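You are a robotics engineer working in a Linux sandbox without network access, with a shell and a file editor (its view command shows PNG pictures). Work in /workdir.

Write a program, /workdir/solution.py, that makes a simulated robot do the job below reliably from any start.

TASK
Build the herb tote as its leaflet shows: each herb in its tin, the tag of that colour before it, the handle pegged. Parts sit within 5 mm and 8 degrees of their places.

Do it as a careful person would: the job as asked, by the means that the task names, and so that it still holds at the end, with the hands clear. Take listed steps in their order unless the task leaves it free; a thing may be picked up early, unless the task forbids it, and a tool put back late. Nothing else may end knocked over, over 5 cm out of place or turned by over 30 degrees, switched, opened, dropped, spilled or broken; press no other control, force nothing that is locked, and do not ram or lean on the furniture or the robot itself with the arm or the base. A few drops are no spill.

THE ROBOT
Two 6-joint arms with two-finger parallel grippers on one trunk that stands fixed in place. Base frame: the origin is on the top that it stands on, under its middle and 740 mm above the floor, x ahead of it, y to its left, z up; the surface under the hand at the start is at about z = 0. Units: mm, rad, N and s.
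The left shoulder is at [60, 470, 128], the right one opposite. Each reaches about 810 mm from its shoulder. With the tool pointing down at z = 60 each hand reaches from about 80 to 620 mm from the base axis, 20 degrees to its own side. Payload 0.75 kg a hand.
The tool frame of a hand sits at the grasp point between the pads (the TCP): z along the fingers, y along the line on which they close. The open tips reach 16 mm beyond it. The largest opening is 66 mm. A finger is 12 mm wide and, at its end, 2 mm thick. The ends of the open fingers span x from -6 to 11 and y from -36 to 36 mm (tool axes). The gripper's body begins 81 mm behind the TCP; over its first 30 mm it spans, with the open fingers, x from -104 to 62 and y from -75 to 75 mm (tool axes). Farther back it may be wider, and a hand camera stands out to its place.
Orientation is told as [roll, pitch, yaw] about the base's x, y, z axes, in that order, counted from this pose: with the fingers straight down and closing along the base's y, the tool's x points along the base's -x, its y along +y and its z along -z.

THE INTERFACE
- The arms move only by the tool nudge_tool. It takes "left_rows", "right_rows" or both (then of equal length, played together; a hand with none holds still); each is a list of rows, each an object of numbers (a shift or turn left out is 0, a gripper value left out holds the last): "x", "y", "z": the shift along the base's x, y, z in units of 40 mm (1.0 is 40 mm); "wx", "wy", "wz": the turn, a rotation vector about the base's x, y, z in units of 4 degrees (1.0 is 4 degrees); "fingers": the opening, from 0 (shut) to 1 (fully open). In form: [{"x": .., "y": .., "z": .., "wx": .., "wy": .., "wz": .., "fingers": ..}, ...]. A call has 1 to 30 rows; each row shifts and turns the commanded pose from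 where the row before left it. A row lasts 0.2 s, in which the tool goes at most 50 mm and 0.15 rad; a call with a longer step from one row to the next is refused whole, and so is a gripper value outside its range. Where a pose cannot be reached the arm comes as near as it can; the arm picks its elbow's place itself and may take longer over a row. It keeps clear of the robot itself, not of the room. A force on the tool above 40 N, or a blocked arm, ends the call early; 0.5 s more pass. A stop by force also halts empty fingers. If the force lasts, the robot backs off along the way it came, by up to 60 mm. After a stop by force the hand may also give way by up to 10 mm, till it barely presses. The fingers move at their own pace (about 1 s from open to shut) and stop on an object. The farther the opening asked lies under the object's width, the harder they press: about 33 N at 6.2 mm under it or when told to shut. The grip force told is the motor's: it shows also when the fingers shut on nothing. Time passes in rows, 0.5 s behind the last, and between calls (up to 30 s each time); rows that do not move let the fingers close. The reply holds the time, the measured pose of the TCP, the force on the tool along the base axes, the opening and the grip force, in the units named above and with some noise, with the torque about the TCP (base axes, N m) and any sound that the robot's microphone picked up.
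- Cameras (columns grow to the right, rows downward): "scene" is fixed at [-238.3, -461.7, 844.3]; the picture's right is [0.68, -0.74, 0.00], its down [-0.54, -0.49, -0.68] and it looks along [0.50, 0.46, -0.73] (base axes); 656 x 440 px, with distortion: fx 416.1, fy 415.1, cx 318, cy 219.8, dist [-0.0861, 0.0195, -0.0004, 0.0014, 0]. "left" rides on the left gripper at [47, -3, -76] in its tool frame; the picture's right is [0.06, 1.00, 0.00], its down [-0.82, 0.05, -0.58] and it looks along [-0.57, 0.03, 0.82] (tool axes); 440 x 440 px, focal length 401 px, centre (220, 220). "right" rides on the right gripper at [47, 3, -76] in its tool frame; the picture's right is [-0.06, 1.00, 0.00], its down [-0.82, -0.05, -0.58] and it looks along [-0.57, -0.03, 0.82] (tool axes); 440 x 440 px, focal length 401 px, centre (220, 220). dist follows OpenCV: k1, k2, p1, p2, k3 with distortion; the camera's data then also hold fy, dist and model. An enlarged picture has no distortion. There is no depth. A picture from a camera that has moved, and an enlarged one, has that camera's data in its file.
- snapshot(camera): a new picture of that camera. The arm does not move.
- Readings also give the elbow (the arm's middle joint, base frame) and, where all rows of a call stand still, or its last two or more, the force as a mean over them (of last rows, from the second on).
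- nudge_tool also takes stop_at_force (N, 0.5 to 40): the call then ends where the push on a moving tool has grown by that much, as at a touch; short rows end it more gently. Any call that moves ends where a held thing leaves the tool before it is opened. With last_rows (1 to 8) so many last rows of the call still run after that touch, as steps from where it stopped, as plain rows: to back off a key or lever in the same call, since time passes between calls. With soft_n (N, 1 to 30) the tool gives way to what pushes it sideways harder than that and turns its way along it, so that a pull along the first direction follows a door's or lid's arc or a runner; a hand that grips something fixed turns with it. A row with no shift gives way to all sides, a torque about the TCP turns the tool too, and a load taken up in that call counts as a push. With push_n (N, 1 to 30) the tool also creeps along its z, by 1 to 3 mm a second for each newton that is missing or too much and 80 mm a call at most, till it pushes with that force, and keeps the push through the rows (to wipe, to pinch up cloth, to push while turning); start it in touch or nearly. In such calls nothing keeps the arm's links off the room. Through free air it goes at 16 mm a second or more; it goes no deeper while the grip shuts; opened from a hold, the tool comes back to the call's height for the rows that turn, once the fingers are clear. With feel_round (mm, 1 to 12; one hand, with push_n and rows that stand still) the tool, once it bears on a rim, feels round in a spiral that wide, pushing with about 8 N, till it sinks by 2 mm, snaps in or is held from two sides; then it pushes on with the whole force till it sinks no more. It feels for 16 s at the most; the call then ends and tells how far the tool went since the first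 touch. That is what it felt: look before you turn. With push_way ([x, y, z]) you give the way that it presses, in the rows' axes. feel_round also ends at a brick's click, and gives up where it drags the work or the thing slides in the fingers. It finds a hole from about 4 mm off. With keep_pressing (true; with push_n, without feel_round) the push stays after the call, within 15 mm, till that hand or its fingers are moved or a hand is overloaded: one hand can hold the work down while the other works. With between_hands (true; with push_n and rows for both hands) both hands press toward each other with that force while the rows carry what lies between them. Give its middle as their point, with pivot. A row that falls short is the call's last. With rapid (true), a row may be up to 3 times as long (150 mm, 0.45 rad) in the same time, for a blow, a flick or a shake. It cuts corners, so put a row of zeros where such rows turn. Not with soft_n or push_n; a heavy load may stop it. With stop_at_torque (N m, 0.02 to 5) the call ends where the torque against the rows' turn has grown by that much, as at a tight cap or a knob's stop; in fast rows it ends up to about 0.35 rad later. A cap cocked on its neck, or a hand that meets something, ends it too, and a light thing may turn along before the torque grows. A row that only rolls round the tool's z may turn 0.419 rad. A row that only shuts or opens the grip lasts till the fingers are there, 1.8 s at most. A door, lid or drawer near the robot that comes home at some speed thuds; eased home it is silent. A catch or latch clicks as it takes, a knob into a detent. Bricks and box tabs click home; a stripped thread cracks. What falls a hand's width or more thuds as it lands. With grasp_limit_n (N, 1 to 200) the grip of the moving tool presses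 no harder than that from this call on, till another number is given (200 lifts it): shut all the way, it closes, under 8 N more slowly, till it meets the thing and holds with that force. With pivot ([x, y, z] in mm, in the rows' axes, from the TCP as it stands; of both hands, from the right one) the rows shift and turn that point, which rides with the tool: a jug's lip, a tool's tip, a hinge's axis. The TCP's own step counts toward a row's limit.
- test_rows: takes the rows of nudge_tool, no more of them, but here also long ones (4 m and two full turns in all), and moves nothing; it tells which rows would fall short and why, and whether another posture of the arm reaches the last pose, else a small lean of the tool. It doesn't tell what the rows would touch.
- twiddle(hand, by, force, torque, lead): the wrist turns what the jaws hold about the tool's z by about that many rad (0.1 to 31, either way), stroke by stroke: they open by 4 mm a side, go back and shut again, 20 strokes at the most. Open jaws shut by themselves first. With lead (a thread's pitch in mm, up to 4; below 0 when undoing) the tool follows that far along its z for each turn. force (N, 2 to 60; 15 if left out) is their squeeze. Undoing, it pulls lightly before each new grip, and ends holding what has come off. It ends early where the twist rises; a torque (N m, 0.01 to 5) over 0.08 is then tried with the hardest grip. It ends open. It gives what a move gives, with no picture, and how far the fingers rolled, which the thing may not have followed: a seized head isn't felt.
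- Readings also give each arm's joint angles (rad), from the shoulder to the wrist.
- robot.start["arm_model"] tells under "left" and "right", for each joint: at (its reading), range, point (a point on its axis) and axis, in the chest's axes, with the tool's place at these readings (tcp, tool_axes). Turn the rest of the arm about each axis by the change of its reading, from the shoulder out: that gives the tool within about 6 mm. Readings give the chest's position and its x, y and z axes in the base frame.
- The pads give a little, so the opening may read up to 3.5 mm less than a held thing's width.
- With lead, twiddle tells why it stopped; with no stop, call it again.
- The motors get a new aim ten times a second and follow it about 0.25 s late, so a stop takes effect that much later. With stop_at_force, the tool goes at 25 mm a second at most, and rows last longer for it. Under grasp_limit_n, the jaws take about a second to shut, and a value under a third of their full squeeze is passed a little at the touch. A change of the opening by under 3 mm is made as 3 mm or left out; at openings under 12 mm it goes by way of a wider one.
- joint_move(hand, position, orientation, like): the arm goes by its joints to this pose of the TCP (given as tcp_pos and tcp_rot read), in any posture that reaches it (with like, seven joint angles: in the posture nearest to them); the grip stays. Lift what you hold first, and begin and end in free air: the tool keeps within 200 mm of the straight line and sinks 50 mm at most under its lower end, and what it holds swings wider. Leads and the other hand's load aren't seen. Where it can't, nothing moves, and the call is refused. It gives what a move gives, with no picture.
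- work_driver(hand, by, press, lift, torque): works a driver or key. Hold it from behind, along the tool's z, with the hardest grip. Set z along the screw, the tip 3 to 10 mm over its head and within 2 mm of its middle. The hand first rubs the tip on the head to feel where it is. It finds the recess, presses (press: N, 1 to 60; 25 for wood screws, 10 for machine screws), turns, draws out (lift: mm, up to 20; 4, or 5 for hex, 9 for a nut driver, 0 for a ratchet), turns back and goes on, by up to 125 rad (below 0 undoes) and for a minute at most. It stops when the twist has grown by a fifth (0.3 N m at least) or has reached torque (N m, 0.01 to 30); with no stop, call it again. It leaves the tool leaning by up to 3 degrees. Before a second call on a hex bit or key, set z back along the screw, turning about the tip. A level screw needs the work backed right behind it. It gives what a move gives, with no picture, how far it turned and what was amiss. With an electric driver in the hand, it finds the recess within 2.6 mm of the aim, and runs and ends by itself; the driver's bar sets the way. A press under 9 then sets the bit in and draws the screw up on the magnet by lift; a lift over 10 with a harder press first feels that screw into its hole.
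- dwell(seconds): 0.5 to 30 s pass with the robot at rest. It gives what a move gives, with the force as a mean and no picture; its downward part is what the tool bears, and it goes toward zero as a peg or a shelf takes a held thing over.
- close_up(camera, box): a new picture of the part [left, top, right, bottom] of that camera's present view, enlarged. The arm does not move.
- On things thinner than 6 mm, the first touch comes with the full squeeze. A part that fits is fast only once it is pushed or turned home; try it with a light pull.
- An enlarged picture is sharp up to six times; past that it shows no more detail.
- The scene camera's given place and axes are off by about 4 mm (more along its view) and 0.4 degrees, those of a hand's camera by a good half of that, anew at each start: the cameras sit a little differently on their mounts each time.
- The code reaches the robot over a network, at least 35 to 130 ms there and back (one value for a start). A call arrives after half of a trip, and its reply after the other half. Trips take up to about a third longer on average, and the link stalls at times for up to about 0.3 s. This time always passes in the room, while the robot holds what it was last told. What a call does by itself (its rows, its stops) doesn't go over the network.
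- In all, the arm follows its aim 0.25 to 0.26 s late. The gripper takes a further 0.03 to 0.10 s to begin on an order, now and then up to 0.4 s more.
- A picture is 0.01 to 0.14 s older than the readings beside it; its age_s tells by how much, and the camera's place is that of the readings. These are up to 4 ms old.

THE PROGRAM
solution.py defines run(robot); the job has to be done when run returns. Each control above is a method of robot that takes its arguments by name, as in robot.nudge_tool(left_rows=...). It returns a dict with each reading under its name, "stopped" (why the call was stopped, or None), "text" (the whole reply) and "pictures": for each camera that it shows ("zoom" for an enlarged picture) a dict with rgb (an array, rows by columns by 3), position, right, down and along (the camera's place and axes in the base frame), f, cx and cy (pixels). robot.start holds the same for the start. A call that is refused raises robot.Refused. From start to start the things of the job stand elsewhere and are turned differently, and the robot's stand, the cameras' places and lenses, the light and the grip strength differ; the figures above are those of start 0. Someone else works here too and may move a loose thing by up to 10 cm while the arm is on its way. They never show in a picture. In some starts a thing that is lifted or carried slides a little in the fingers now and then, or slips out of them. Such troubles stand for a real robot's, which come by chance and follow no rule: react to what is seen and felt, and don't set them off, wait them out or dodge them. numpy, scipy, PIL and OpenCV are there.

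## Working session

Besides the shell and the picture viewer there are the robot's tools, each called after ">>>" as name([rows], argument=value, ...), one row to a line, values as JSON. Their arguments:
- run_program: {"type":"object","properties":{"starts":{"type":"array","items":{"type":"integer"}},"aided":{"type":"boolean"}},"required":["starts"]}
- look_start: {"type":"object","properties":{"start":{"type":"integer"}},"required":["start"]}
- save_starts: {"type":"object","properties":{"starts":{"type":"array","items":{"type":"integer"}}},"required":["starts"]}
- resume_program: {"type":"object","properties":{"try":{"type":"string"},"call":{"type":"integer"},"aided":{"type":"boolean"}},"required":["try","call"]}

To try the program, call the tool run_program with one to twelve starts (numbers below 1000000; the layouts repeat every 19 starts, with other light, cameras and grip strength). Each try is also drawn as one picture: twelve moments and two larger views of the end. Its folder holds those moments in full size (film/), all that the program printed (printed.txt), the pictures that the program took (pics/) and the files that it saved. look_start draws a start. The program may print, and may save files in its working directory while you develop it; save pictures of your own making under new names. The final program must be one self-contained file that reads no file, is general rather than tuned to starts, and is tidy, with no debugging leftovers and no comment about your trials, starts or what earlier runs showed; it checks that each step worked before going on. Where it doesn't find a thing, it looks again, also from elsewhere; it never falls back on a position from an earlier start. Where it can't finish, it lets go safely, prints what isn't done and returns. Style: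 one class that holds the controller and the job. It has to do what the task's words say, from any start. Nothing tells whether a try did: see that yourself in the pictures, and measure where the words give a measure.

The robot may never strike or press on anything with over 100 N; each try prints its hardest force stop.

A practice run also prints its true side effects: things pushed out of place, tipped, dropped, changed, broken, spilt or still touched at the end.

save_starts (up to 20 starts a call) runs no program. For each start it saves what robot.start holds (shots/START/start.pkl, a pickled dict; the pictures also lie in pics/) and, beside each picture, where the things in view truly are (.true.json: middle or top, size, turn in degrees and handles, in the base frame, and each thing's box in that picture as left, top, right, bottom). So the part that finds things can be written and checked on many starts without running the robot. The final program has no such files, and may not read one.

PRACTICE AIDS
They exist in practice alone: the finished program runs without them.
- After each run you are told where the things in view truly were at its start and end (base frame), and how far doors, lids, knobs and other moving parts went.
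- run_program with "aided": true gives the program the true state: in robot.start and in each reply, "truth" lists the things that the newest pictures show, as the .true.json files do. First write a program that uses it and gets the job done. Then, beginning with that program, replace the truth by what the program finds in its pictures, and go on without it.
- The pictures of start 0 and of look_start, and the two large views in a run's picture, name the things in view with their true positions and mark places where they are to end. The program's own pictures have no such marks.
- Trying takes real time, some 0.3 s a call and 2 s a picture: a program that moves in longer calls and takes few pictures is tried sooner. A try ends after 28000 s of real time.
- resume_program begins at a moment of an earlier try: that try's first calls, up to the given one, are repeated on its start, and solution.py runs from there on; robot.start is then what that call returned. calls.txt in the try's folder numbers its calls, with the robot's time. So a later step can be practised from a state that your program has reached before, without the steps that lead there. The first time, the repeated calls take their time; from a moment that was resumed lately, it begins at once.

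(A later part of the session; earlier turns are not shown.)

>>> run_program(starts=[29,30,31,32,33,34,35,36,37,38,39,44])

```text
start 29: the program ran to its end; ended at 314 s after 128 calls; force stops 0; side effects: none; picture: runs/013_start29/film.png
truly, at the start (base frame, mm): pine tote floor middle [284.0, 0.0, 18.0], turned -90.0 degrees; four-hole tin holder middle [272.0, 377.0, 8.0], turned -91.0 degrees; green end board middle [475.0, 411.0, 115.0], turned -87.0 degrees; pine slat middle [409.0, -15.0, 22.0], turned -86.0 degrees; pink herb tag middle [509.0, 475.0, 9.0], turned -149.0 degrees; green end board middle [478.0, 346.0, 115.0], turned -87.0 degrees; pine slat middle [449.0, -12.0, 22.0], turned -86.0 degrees; chive plug middle [560.0, -365.0, 74.0], turned -76.0 degrees; basil plug middle [356.0, -457.0, 63.0], turned -123.0 degrees; blue herb tin middle [58.0, -285.0, 40.0], turned 65.0 degrees; tote handle middle [489.0, -10.0, 26.0], turned -86.0 degrees; blue herb tag middle [253.0, 409.0, 12.0], turned 89.0 degrees; red wooden peg middle [612.0, 298.0, 20.0], turned -34.0 degrees; purple sage plug middle [455.0, -238.0, 66.0], turned -173.0 degrees; red wooden peg middle [288.0, 204.0, 20.0], turned -49.0 degrees; yellow herb tin middle [131.0, -92.0, 40.0], turned 150.0 degrees
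truly, at the end (base frame, mm): pine tote floor middle [284.0, 0.0, 18.0], turned -90.0 degrees; four-hole tin holder middle [272.0, 377.0, 8.0], turned -91.0 degrees; green end board middle [475.0, 411.0, 115.0], turned -87.0 degrees; pine slat middle [409.0, -15.0, 22.0], turned -86.0 degrees; pink herb tag middle [509.0, 475.0, 9.0], turned -149.0 degrees; green end board middle [478.0, 346.0, 115.0], turned -87.0 degrees; pine slat middle [449.0, -12.0, 22.0], turned -86.0 degrees; chive plug middle [560.0, -365.0, 74.0], turned -76.0 degrees; basil plug middle [356.0, -457.0, 63.0], turned -123.0 degrees; blue herb tin middle [58.0, -285.0, 40.0], turned 65.0 degrees; tote handle middle [489.0, -10.0, 26.0], turned -86.0 degrees; blue herb tag middle [253.0, 409.0, 12.0], turned 89.0 degrees; red wooden peg middle [612.0, 298.0, 20.0], turned -34.0 degrees; purple sage plug middle [455.0, -238.0, 66.0], turned -173.0 degrees; red wooden peg middle [288.0, 204.0, 20.0], turned -49.0 degrees; yellow herb tin middle [131.0, -92.0, 40.0], turned 150.0 degrees
26 21 10 real 131 cpu 2

start 30: the program ran to its end; ended at 320 s after 126 calls; force stops 0; side effects: none; picture: runs/013_start30/film.png
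truly, at the start (base frame, mm): pine tote floor middle [293.0, 48.0, 18.0], turned -91.0 degrees; four-hole tin holder middle [281.0, 404.0, 8.0], turned -92.0 degrees; green end board middle [496.0, 448.0, 115.0], turned -90.0 degrees; pine slat middle [397.0, 73.0, 22.0], turned -90.0 degrees; pink herb tag middle [201.0, 259.0, 9.0], turned -171.0 degrees; green end board middle [497.0, 383.0, 115.0], turned -90.0 degrees; pine slat middle [437.0, 73.0, 22.0], turned -90.0 degrees; chive plug middle [233.0, -334.0, 74.0], turned -95.0 degrees; basil plug middle [366.0, -401.0, 63.0], turned 71.0 degrees; blue herb tin middle [461.0, -263.0, 40.0], turned 177.0 degrees; tote handle middle [477.0, 72.0, 26.0], turned -90.0 degrees; blue herb tag middle [348.0, 556.0, 9.0], turned 72.0 degrees; red wooden peg middle [429.0, 519.0, 20.0], turned 131.0 degrees; purple sage plug middle [337.0, -269.0, 66.0], turned -135.0 degrees; red wooden peg middle [479.0, 532.0, 20.0], turned -178.0 degrees; yellow herb tin middle [192.0, -51.0, 40.0], turned 75.0 degrees
truly, at the end (base frame, mm): pine tote floor middle [293.0, 48.0, 18.0], turned -91.0 degrees; four-hole tin holder middle [281.0, 404.0, 8.0], turned -92.0 degrees; green end board middle [496.0, 448.0, 115.0], turned -90.0 degrees; pine slat middle [397.0, 73.0, 22.0], turned -90.0 degrees; pink herb tag middle [201.0, 259.0, 9.0], turned -171.0 degrees; green end board middle [497.0, 383.0, 115.0], turned -90.0 degrees; pine slat middle [437.0, 73.0, 22.0], turned -90.0 degrees; chive plug middle [233.0, -334.0, 74.0], turned -95.0 degrees; basil plug middle [366.0, -401.0, 63.0], turned 71.0 degrees; blue herb tin middle [461.0, -263.0, 40.0], turned 177.0 degrees; tote handle middle [477.0, 72.0, 26.0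], turned -90.0 degrees; blue herb tag middle [348.0, 556.0, 9.0], turned 72.0 degrees; red wooden peg middle [429.0, 519.0, 20.0], turned 131.0 degrees; purple sage plug middle [337.0, -269.0, 66.0], turned -135.0 degrees; red wooden peg middle [479.0, 532.0, 20.0], turned -178.0 degrees; yellow herb tin middle [192.0, -51.0, 40.0], turned 75.0 degrees
26 21 10 real 138 cpu 2

start 31: the program ran to its end; ended at 316 s after 128 calls; force stops 0; side effects: none; picture: runs/013_start31/film.png
truly, at the start (base frame, mm): pine tote floor middle [206.0, 26.0, 18.0], turned 124.0 degrees; four-hole tin holder middle [109.0, 280.0, 8.0], turned -170.0 degrees; green end board middle [462.0, 397.0, 115.0], turned -89.0 degrees; pine slat middle [390.0, -11.0, 22.0], turned -89.0 degrees; pink herb tag middle [223.0, 420.0, 9.0], turned -10.0 degrees; green end board middle [464.0, 332.0, 115.0], turned -89.0 degrees; pine slat middle [430.0, -11.0, 22.0], turned -89.0 degrees; chive plug middle [478.0, -333.0, 74.0], turned -168.0 degrees; basil plug middle [376.0, -328.0, 63.0], turned -57.0 degrees; blue herb tin middle [288.0, -331.0, 40.0], turned 86.0 degrees; tote handle middle [470.0, -10.0, 26.0], turned -89.0 degrees; blue herb tag middle [430.0, 481.0, 9.0], turned 119.0 degrees; red wooden peg middle [274.0, 482.0, 20.0], turned -131.0 degrees; purple sage plug middle [414.0, -238.0, 66.0], turned -100.0 degrees; red wooden peg middle [578.0, 263.0, 20.0], turned -9.0 degrees; yellow herb tin middle [310.0, -226.0, 40.0], turned 100.0 degrees
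truly, at the end (base frame, mm): pine tote floor middle [206.0, 26.0, 18.0], turned 124.0 degrees; four-hole tin holder middle [109.0, 280.0, 8.0], turned -170.0 degrees; green end board middle [462.0, 397.0, 115.0], turned -89.0 degrees; pine slat middle [390.0, -11.0, 22.0], turned -89.0 degrees; pink herb tag middle [223.0, 420.0, 9.0], turned -10.0 degrees; green end board middle [464.0, 332.0, 115.0], turned -89.0 degrees; pine slat middle [430.0, -11.0, 22.0], turned -89.0 degrees; chive plug middle [478.0, -333.0, 74.0], turned -168.0 degrees; basil plug middle [376.0, -328.0, 63.0], turned -57.0 degrees; blue herb tin middle [288.0, -331.0, 40.0], turned 86.0 degrees; tote handle middle [470.0, -10.0, 26.0], turned -89.0 degrees; blue herb tag middle [430.0, 481.0, 9.0], turned 119.0 degrees; red wooden peg middle [274.0, 482.0, 20.0], turned -131.0 degrees; purple sage plug middle [414.0, -238.0, 66.0], turned -100.0 degrees; red wooden peg middle [578.0, 263.0, 20.0], turned -9.0 degrees; pink herb tin middle [200.0, -202.0, 40.0], turned -15.0 degrees
26 21 10 real 133 cpu 2

start 32: the program ran to its end; ended at 310 s after 128 calls; force stops 0; side effects: none; picture: runs/013_start32/film.png
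truly, at the start (base frame, mm): pine tote floor middle [190.0, -6.0, 18.0], turned 89.0 degrees; four-hole tin holder middle [268.0, 328.0, 8.0], turned -89.0 degrees; green end board middle [494.0, 433.0, 115.0], turned -86.0 degrees; pine slat middle [402.0, 21.0, 22.0], turned -90.0 degrees; pink herb tag middle [166.0, 359.0, 9.0], turned 86.0 degrees; green end board middle [498.0, 368.0, 115.0], turned -86.0 degrees; pine slat middle [442.0, 21.0, 22.0], turned -90.0 degrees; chive plug middle [474.0, -441.0, 74.0], turned -74.0 degrees; basil plug middle [324.0, -489.0, 63.0], turned 52.0 degrees; blue herb tin middle [444.0, -256.0, 40.0], turned 89.0 degrees; tote handle middle [482.0, 21.0, 26.0], turned -90.0 degrees; blue herb tag middle [343.0, 518.0, 9.0], turned -51.0 degrees; red wooden peg middle [341.0, 94.0, 20.0], turned 7.0 degrees; purple sage plug middle [321.0, 14.0, 66.0], turned -127.0 degrees; red wooden peg middle [412.0, 496.0, 20.0], turned -163.0 degrees; yellow herb tin middle [522.0, -345.0, 40.0], turned 178.0 degrees
truly, at the end (base frame, mm): pine tote floor middle [190.0, -6.0, 18.0], turned 89.0 degrees; four-hole tin holder middle [268.0, 328.0, 8.0], turned -89.0 degrees; green end board middle [494.0, 433.0, 115.0], turned -86.0 degrees; pine slat middle [402.0, 21.0, 22.0], turned -90.0 degrees; pink herb tag middle [166.0, 359.0, 9.0], turned 86.0 degrees; green end board middle [498.0, 368.0, 115.0], turned -86.0 degrees; pine slat middle [442.0, 21.0, 22.0], turned -90.0 degrees; chive plug middle [474.0, -441.0, 74.0], turned -74.0 degrees; basil plug middle [324.0, -489.0, 63.0], turned 52.0 degrees; blue herb tin middle [444.0, -256.0, 40.0], turned 89.0 degrees; tote handle middle [482.0, 21.0, 26.0], turned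 -90.0 degrees; blue herb tag middle [343.0, 518.0, 9.0], turned -51.0 degrees; red wooden peg middle [341.0, 94.0, 20.0], turned 7.0 degrees; purple sage plug middle [321.0, 14.0, 66.0], turned -127.0 degrees; red wooden peg middle [412.0, 496.0, 20.0], turned -163.0 degrees; yellow herb tin middle [522.0, -345.0, 40.0], turned 178.0 degrees
26 21 10 real 129 cpu 2

start 33: the program ran to its end; ended at 306 s after 126 calls; force stops 0; side effects: none; picture: runs/013_start33/film.png
truly, at the start (base frame, mm): pine tote floor middle [279.0, 101.0, 18.0], turned -90.0 degrees; four-hole tin holder middle [269.0, 435.0, 8.0], turned -90.0 degrees; green end board middle [468.0, 508.0, 115.0], turned -93.0 degrees; pine slat middle [407.0, 94.0, 22.0], turned -98.0 degrees; pink herb tag middle [322.0, 325.0, 15.0], turned 89.0 degrees; green end board middle [464.0, 443.0, 115.0], turned -93.0 degrees; pine slat middle [447.0, 88.0, 22.0], turned -98.0 degrees; chive plug middle [79.0, -183.0, 74.0], turned -3.0 degrees; basil plug middle [396.0, -289.0, 63.0], turned -136.0 degrees; blue herb tin middle [526.0, -252.0, 40.0], turned 59.0 degrees; tote handle middle [486.0, 82.0, 26.0], turned -98.0 degrees; blue herb tag middle [206.0, 535.0, 10.0], turned -22.0 degrees; red wooden peg middle [473.0, 543.0, 24.0], turned -129.0 degrees; purple sage plug middle [488.0, -152.0, 66.0], turned 63.0 degrees; red wooden peg middle [478.0, 576.0, 20.0], turned 168.0 degrees; yellow herb tin middle [328.0, -144.0, 40.0], turned 2.0 degrees
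truly, at the end (base frame, mm): pine tote floor middle [279.0, 101.0, 18.0], turned -90.0 degrees; four-hole tin holder middle [269.0, 435.0, 8.0], turned -90.0 degrees; green end board middle [468.0, 508.0, 115.0], turned -93.0 degrees; pine slat middle [407.0, 94.0, 22.0], turned -98.0 degrees; pink herb tag middle [322.0, 325.0, 15.0], turned 89.0 degrees; green end board middle [464.0, 443.0, 115.0], turned -93.0 degrees; pine slat middle [447.0, 88.0, 22.0], turned -98.0 degrees; chive plug middle [79.0, -183.0, 74.0], turned -3.0 degrees; basil plug middle [396.0, -289.0, 63.0], turned -136.0 degrees; blue herb tin middle [526.0, -252.0, 40.0], turned 59.0 degrees; tote handle middle [486.0, 82.0, 26.0], turned -98.0 degrees; blue herb tag middle [206.0, 535.0, 10.0], turned -22.0 degrees; red wooden peg middle [473.0, 543.0, 24.0], turned -129.0 degrees; purple sage plug middle [488.0, -152.0, 66.0], turned 63.0 degrees; red wooden peg middle [478.0, 576.0, 20.0], turned 168.0 degrees; yellow herb tin middle [328.0, -144.0, 40.0], turned 2.0 degrees
26 21 10 real 130 cpu 2

start 34: the program ran to its end; ended at 314 s after 127 calls; force stops 0; side effects: none; picture: runs/013_start34/film.png
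truly, at the start (base frame, mm): pine tote floor middle [234.0, 50.0, 18.0], turned -90.0 degrees; four-hole tin holder middle [71.0, 223.0, 8.0], turned -118.0 degrees; green end board middle [407.0, 433.0, 115.0], turned -87.0 degrees; pine slat middle [373.0, 37.0, 22.0], turned -92.0 degrees; pink herb tag middle [333.0, 524.0, 9.0], turned -120.0 degrees; green end board middle [410.0, 368.0, 115.0], turned -87.0 degrees; pine slat middle [412.0, 36.0, 22.0], turned -92.0 degrees; chive plug middle [387.0, -213.0, 74.0], turned -148.0 degrees; basil plug middle [395.0, -335.0, 63.0], turned -109.0 degrees; blue herb tin middle [295.0, -439.0, 40.0], turned 11.0 degrees; tote handle middle [455.0, -36.0, 26.0], turned -88.0 degrees; blue herb tag middle [275.0, 382.0, 21.0], turned -132.0 degrees; red wooden peg middle [536.0, 350.0, 20.0], turned -18.0 degrees; purple sage plug middle [143.0, -115.0, 66.0], turned 83.0 degrees; red wooden peg middle [201.0, 287.0, 20.0], turned -143.0 degrees; yellow herb tin middle [32.0, -149.0, 40.0], turned 92.0 degrees
truly, at the end (base frame, mm): pine tote floor middle [234.0, 50.0, 18.0], turned -90.0 degrees; four-hole tin holder middle [71.0, 223.0, 8.0], turned -118.0 degrees; green end board middle [407.0, 433.0, 115.0], turned -87.0 degrees; pine slat middle [373.0, 37.0, 22.0], turned -92.0 degrees; pink herb tag middle [333.0, 524.0, 9.0], turned -120.0 degrees; green end board middle [410.0, 368.0, 115.0], turned -87.0 degrees; pine slat middle [412.0, 36.0, 22.0], turned -92.0 degrees; chive plug middle [387.0, -213.0, 74.0], turned -148.0 degrees; basil plug middle [395.0, -335.0, 63.0], turned -109.0 degrees; blue herb tin middle [295.0, -439.0, 40.0], turned 11.0 degrees; tote handle middle [455.0, -36.0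, 26.0], turned -88.0 degrees; blue herb tag middle [275.0, 382.0, 21.0], turned -132.0 degrees; red wooden peg middle [536.0, 350.0, 20.0], turned -18.0 degrees; purple sage plug middle [143.0, -115.0, 66.0], turned 83.0 degrees; red wooden peg middle [201.0, 287.0, 20.0], turned -143.0 degrees; yellow herb tin middle [32.0, -149.0, 40.0], turned 92.0 degrees
26 21 10 real 134 cpu 2

start 35: the program ran to its end; ended at 306 s after 126 calls; force stops 0; side effects: none; picture: runs/013_start35/film.png
truly, at the start (base frame, mm): pine tote floor middle [284.0, 200.0, 18.0], turned -90.0 degrees; four-hole tin holder middle [206.0, 558.0, 8.0], turned 102.0 degrees; green end board middle [469.0, 610.0, 115.0], turned -90.0 degrees; pine slat middle [399.0, 200.0, 22.0], turned -90.0 degrees; pink herb tag middle [285.0, 421.0, 9.0], turned 23.0 degrees; green end board middle [469.0, 545.0, 115.0], turned -90.0 degrees; pine slat middle [439.0, 200.0, 22.0], turned -90.0 degrees; chive plug middle [435.0, -237.0, 74.0], turned -166.0 degrees; basil plug middle [542.0, -270.0, 63.0], turned 135.0 degrees; blue herb tin middle [262.0, -38.0, 40.0], turned -149.0 degrees; tote handle middle [479.0, 200.0, 26.0], turned -90.0 degrees; blue herb tag middle [199.0, 231.0, 9.0], turned -128.0 degrees; red wooden peg middle [571.0, 420.0, 20.0], turned 121.0 degrees; purple sage plug middle [150.0, 180.0, 66.0], turned 173.0 degrees; red wooden peg middle [623.0, 401.0, 20.0], turned -74.0 degrees; yellow herb tin middle [511.0, -162.0, 40.0], turned 98.0 degrees
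truly, at the end (base frame, mm): pine tote floor middle [284.0, 200.0, 18.0], turned -90.0 degrees; four-hole tin holder middle [206.0, 558.0, 8.0], turned 102.0 degrees; green end board middle [469.0, 610.0, 115.0], turned -90.0 degrees; pine slat middle [399.0, 200.0, 22.0], turned -90.0 degrees; pink herb tag middle [285.0, 421.0, 9.0], turned 23.0 degrees; green end board middle [469.0, 545.0, 115.0], turned -90.0 degrees; pine slat middle [439.0, 200.0, 22.0], turned -90.0 degrees; chive plug middle [435.0, -237.0, 74.0], turned -166.0 degrees; basil plug middle [542.0, -270.0, 63.0], turned 135.0 degrees; blue herb tin middle [262.0, -38.0, 40.0], turned -149.0 degrees; tote handle middle [479.0, 200.0, 26.0], turned -90.0 degrees; blue herb tag middle [199.0, 231.0, 9.0], turned -128.0 degrees; red wooden peg middle [571.0, 420.0, 20.0], turned 121.0 degrees; purple sage plug middle [150.0, 180.0, 66.0], turned 173.0 degrees; red wooden peg middle [623.0, 401.0, 20.0], turned -74.0 degrees; yellow herb tin middle [511.0, -162.0, 40.0], turned 98.0 degrees
26 21 10 real 135 cpu 2

start 36: the program ran to its end; ended at 309 s after 129 calls; force stops 0; side effects: none; picture: runs/013_start36/film.png
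truly, at the start (base frame, mm): pine tote floor middle [297.0, 15.0, 18.0], turned -93.0 degrees; four-hole tin holder middle [272.0, 338.0, 8.0], turned -88.0 degrees; green end board middle [469.0, 410.0, 115.0], turned -90.0 degrees; pine slat middle [404.0, -9.0, 22.0], turned -90.0 degrees; pink herb tag middle [585.0, 348.0, 9.0], turned -30.0 degrees; green end board middle [469.0, 345.0, 115.0], turned -90.0 degrees; pine slat middle [444.0, -9.0, 22.0], turned -90.0 degrees; chive plug middle [120.0, -218.0, 74.0], turned 29.0 degrees; basil plug middle [301.0, -416.0, 63.0], turned -115.0 degrees; blue herb tin middle [379.0, -382.0, 40.0], turned 5.0 degrees; tote handle middle [484.0, -9.0, 26.0], turned -90.0 degrees; blue herb tag middle [165.0, 158.0, 9.0], turned 73.0 degrees; red wooden peg middle [437.0, 205.0, 20.0], turned -117.0 degrees; red wooden peg middle [354.0, 500.0, 20.0], turned -25.0 degrees; yellow herb tin middle [136.0, -315.0, 40.0], turned 39.0 degrees; pink herb tin middle [462.0, -341.0, 40.0], turned 89.0 degrees
truly, at the end (base frame, mm): pine tote floor middle [297.0, 15.0, 18.0], turned -93.0 degrees; four-hole tin holder middle [272.0, 338.0, 8.0], turned -88.0 degrees; green end board middle [469.0, 410.0, 115.0], turned -90.0 degrees; pine slat middle [404.0, -9.0, 22.0], turned -90.0 degrees; pink herb tag middle [585.0, 348.0, 9.0], turned -30.0 degrees; green end board middle [469.0, 345.0, 115.0], turned -90.0 degrees; pine slat middle [444.0, -9.0, 22.0], turned -90.0 degrees; chive plug middle [120.0, -218.0, 74.0], turned 29.0 degrees; basil plug middle [301.0, -416.0, 63.0], turned -115.0 degrees; blue herb tin middle [379.0, -382.0, 40.0], turned 5.0 degrees; tote handle middle [484.0, -9.0, 26.0], turned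 -90.0 degrees; blue herb tag middle [165.0, 158.0, 9.0], turned 73.0 degrees; red wooden peg middle [437.0, 205.0, 20.0], turned -117.0 degrees; purple sage plug middle [278.0, -218.0, 66.0], turned -141.0 degrees; red wooden peg middle [354.0, 500.0, 20.0], turned -25.0 degrees; yellow herb tin middle [136.0, -315.0, 40.0], turned 39.0 degrees
26 21 10 real 128 cpu 2

start 37: the program ran to its end; ended at 314 s after 129 calls; force stops 0; side effects: none; picture: runs/013_start37/film.png
truly, at the start (base frame, mm): pine tote floor middle [197.0, 10.0, 18.0], turned -82.0 degrees; four-hole tin holder middle [243.0, 370.0, 8.0], turned -80.0 degrees; green end board middle [469.0, 410.0, 115.0], turned -90.0 degrees; pine slat middle [395.0, -17.0, 22.0], turned -88.0 degrees; pink herb tag middle [315.0, 435.0, 8.0], turned -57.0 degrees; green end board middle [469.0, 345.0, 115.0], turned -90.0 degrees; pine slat middle [435.0, -16.0, 22.0], turned -88.0 degrees; chive plug middle [503.0, -317.0, 74.0], turned 81.0 degrees; basil plug middle [405.0, -505.0, 63.0], turned -133.0 degrees; blue herb tin middle [323.0, -361.0, 40.0], turned 127.0 degrees; tote handle middle [475.0, -15.0, 26.0], turned -88.0 degrees; blue herb tag middle [439.0, 508.0, 9.0], turned -8.0 degrees; red wooden peg middle [344.0, 101.0, 20.0], turned 31.0 degrees; purple sage plug middle [407.0, -291.0, 66.0], turned 77.0 degrees; red wooden peg middle [561.0, 258.0, 20.0], turned 87.0 degrees; yellow herb tin middle [251.0, -233.0, 40.0], turned -10.0 degrees
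truly, at the end (base frame, mm): pine tote floor middle [197.0, 10.0, 18.0], turned -82.0 degrees; four-hole tin holder middle [243.0, 370.0, 8.0], turned -80.0 degrees; green end board middle [469.0, 410.0, 115.0], turned -90.0 degrees; pine slat middle [395.0, -17.0, 22.0], turned -88.0 degrees; pink herb tag middle [315.0, 435.0, 8.0], turned -57.0 degrees; green end board middle [469.0, 345.0, 115.0], turned -90.0 degrees; pine slat middle [435.0, -16.0, 22.0], turned -88.0 degrees; chive plug middle [503.0, -317.0, 74.0], turned 81.0 degrees; basil plug middle [405.0, -505.0, 63.0], turned -133.0 degrees; blue herb tin middle [323.0, -361.0, 40.0], turned 127.0 degrees; tote handle middle [475.0, -15.0, 26.0], turned -88.0 degrees; blue herb tag middle [439.0, 508.0, 9.0], turned -8.0 degrees; red wooden peg middle [344.0, 101.0, 20.0], turned 31.0 degrees; purple sage plug middle [407.0, -291.0, 66.0], turned 77.0 degrees; red wooden peg middle [561.0, 258.0, 20.0], turned 87.0 degrees; yellow herb tin middle [251.0, -233.0, 40.0], turned -10.0 degrees
26 21 10 real 131 cpu 2

start 38: the program ran to its end; ended at 316 s after 128 calls; force stops 0; side effects: none; picture: runs/013_start38/film.png
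truly, at the start (base frame, mm): pine tote floor middle [254.0, 60.0, 18.0], turned -92.0 degrees; four-hole tin holder middle [219.0, 385.0, 8.0], turned -90.0 degrees; green end board middle [443.0, 459.0, 115.0], turned -83.0 degrees; pine slat middle [372.0, 6.0, 22.0], turned -92.0 degrees; pink herb tag middle [344.0, 569.0, 9.0], turned 72.0 degrees; green end board middle [451.0, 395.0, 115.0], turned -83.0 degrees; pine slat middle [412.0, 5.0, 22.0], turned -92.0 degrees; chive plug middle [402.0, -223.0, 74.0], turned -104.0 degrees; basil plug middle [281.0, -380.0, 63.0], turned 11.0 degrees; blue herb tin middle [370.0, -388.0, 40.0], turned -127.0 degrees; tote handle middle [452.0, 3.0, 26.0], turned -92.0 degrees; blue herb tag middle [273.0, 345.0, 15.0], turned 94.0 degrees; red wooden peg middle [554.0, 412.0, 20.0], turned 171.0 degrees; purple sage plug middle [321.0, -272.0, 66.0], turned -7.0 degrees; red wooden peg middle [55.0, 311.0, 20.0], turned -72.0 degrees; yellow herb tin middle [601.0, -251.0, 40.0], turned -100.0 degrees
truly, at the end (base frame, mm): pine tote floor middle [254.0, 60.0, 18.0], turned -92.0 degrees; four-hole tin holder middle [219.0, 385.0, 8.0], turned -90.0 degrees; green end board middle [443.0, 459.0, 115.0], turned -83.0 degrees; pine slat middle [372.0, 6.0, 22.0], turned -92.0 degrees; pink herb tag middle [344.0, 569.0, 9.0], turned 72.0 degrees; green end board middle [451.0, 395.0, 115.0], turned -83.0 degrees; pine slat middle [412.0, 5.0, 22.0], turned -92.0 degrees; chive plug middle [402.0, -223.0, 74.0], turned -104.0 degrees; basil plug middle [281.0, -380.0, 63.0], turned 11.0 degrees; blue herb tin middle [370.0, -388.0, 40.0], turned -127.0 degrees; tote handle middle [452.0, 3.0, 26.0], turned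 -92.0 degrees; blue herb tag middle [273.0, 345.0, 15.0], turned 94.0 degrees; red wooden peg middle [554.0, 412.0, 20.0], turned 171.0 degrees; purple sage plug middle [321.0, -272.0, 66.0], turned -7.0 degrees; red wooden peg middle [55.0, 311.0, 20.0], turned -72.0 degrees; yellow herb tin middle [601.0, -251.0, 40.0], turned -100.0 degrees
26 21 10 real 131 cpu 2

start 39: the program ran to its end; ended at 311 s after 127 calls; force stops 0; side effects: none; picture: runs/013_start39/film.png
truly, at the start (base frame, mm): pine tote floor middle [242.0, 52.0, 18.0], turned -86.0 degrees; four-hole tin holder middle [212.0, 418.0, 8.0], turned -92.0 degrees; green end board middle [426.0, 447.0, 115.0], turned -90.0 degrees; pine slat middle [367.0, 50.0, 22.0], turned -95.0 degrees; pink herb tag middle [398.0, 566.0, 9.0], turned -36.0 degrees; green end board middle [426.0, 382.0, 115.0], turned -90.0 degrees; pine slat middle [407.0, 46.0, 22.0], turned -95.0 degrees; chive plug middle [206.0, -302.0, 74.0], turned -89.0 degrees; basil plug middle [462.0, -206.0, 63.0], turned -97.0 degrees; blue herb tin middle [131.0, -106.0, 40.0], turned -167.0 degrees; tote handle middle [447.0, 42.0, 26.0], turned -95.0 degrees; blue herb tag middle [325.0, 536.0, 8.0], turned 172.0 degrees; red wooden peg middle [515.0, 363.0, 20.0], turned -132.0 degrees; purple sage plug middle [415.0, -302.0, 66.0], turned -106.0 degrees; red wooden peg middle [518.0, 323.0, 20.0], turned -107.0 degrees; yellow herb tin middle [206.0, -416.0, 40.0], turned 29.0 degrees
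truly, at the end (base frame, mm): pine tote floor middle [242.0, 52.0, 18.0], turned -86.0 degrees; four-hole tin holder middle [212.0, 418.0, 8.0], turned -92.0 degrees; green end board middle [426.0, 447.0, 115.0], turned -90.0 degrees; pine slat middle [367.0, 50.0, 22.0], turned -95.0 degrees; pink herb tag middle [398.0, 566.0, 9.0], turned -36.0 degrees; green end board middle [426.0, 382.0, 115.0], turned -90.0 degrees; pine slat middle [407.0, 46.0, 22.0], turned -95.0 degrees; chive plug middle [206.0, -302.0, 74.0], turned -89.0 degrees; basil plug middle [462.0, -206.0, 63.0], turned -97.0 degrees; blue herb tin middle [131.0, -106.0, 40.0], turned -167.0 degrees; tote handle middle [447.0, 42.0, 26.0], turned -95.0 degrees; blue herb tag middle [325.0, 536.0, 8.0], turned 172.0 degrees; red wooden peg middle [515.0, 363.0, 20.0], turned -132.0 degrees; purple sage plug middle [415.0, -302.0, 66.0], turned -106.0 degrees; red wooden peg middle [518.0, 323.0, 20.0], turned -107.0 degrees; yellow herb tin middle [206.0, -416.0, 40.0], turned 29.0 degrees
26 21 10 real 130 cpu 2

start 44: the program ran to its end; ended at 307 s after 128 calls; force stops 0; side effects: none; picture: runs/013_start44/film.png
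truly, at the start (base frame, mm): pine tote floor middle [292.0, 5.0, 18.0], turned -90.0 degrees; four-hole tin holder middle [269.0, 335.0, 8.0], turned -90.0 degrees; green end board middle [513.0, 410.0, 115.0], turned -94.0 degrees; pine slat middle [390.0, 2.0, 22.0], turned -89.0 degrees; pink herb tag middle [208.0, 331.0, 10.0], turned -37.0 degrees; green end board middle [508.0, 345.0, 115.0], turned -94.0 degrees; pine slat middle [430.0, 2.0, 22.0], turned -89.0 degrees; chive plug middle [404.0, -223.0, 74.0], turned 82.0 degrees; basil plug middle [328.0, -375.0, 63.0], turned -102.0 degrees; blue herb tin middle [475.0, -307.0, 40.0], turned 153.0 degrees; tote handle middle [470.0, 3.0, 26.0], turned -89.0 degrees; blue herb tag middle [203.0, 408.0, 9.0], turned -8.0 degrees; red wooden peg middle [463.0, 464.0, 20.0], turned 169.0 degrees; purple sage plug middle [151.0, -73.0, 66.0], turned 89.0 degrees; yellow herb tin middle [212.0, -281.0, 40.0], turned -63.0 degrees; pink herb tin middle [307.0, -238.0, 40.0], turned 105.0 degrees
truly, at the end (base frame, mm): pine tote floor middle [292.0, 5.0, 18.0], turned -90.0 degrees; four-hole tin holder middle [269.0, 335.0, 8.0], turned -90.0 degrees; green end board middle [513.0, 410.0, 115.0], turned -94.0 degrees; pine slat middle [390.0, 2.0, 22.0], turned -89.0 degrees; pink herb tag middle [208.0, 331.0, 10.0], turned -37.0 degrees; green end board middle [508.0, 345.0, 115.0], turned -94.0 degrees; pine slat middle [430.0, 2.0, 22.0], turned -89.0 degrees; chive plug middle [404.0, -223.0, 74.0], turned 82.0 degrees; basil plug middle [328.0, -375.0, 63.0], turned -102.0 degrees; blue herb tin middle [475.0, -307.0, 40.0], turned 153.0 degrees; tote handle middle [470.0, 3.0, 26.0], turned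 -89.0 degrees; blue herb tag middle [203.0, 408.0, 9.0], turned -8.0 degrees; red wooden peg middle [463.0, 464.0, 20.0], turned 169.0 degrees; purple sage plug middle [151.0, -73.0, 66.0], turned 89.0 degrees; red wooden peg middle [199.0, 17.0, 20.0], turned 70.0 degrees; yellow herb tin middle [212.0, -281.0, 40.0], turned -63.0 degrees
26 21 10 real 130 cpu 2
```

```bash
cd /workdir; ls; ls src dev; wc -l src/*
```

```text
dev
old
pics
runs
shots
solution.py
src
start0
view
dev:
__pycache__
base.py
build.py
mont.py
plot.py
rect.py
tote.py

src:
00_head.py
10_solids.py
20_arm.py
25_world.py
30_camera.py
35_survey.py
   92 src/00_head.py
  118 src/10_solids.py
  168 src/20_arm.py
  107 src/25_world.py
   65 src/30_camera.py
   53 src/35_survey.py
  603 total
```

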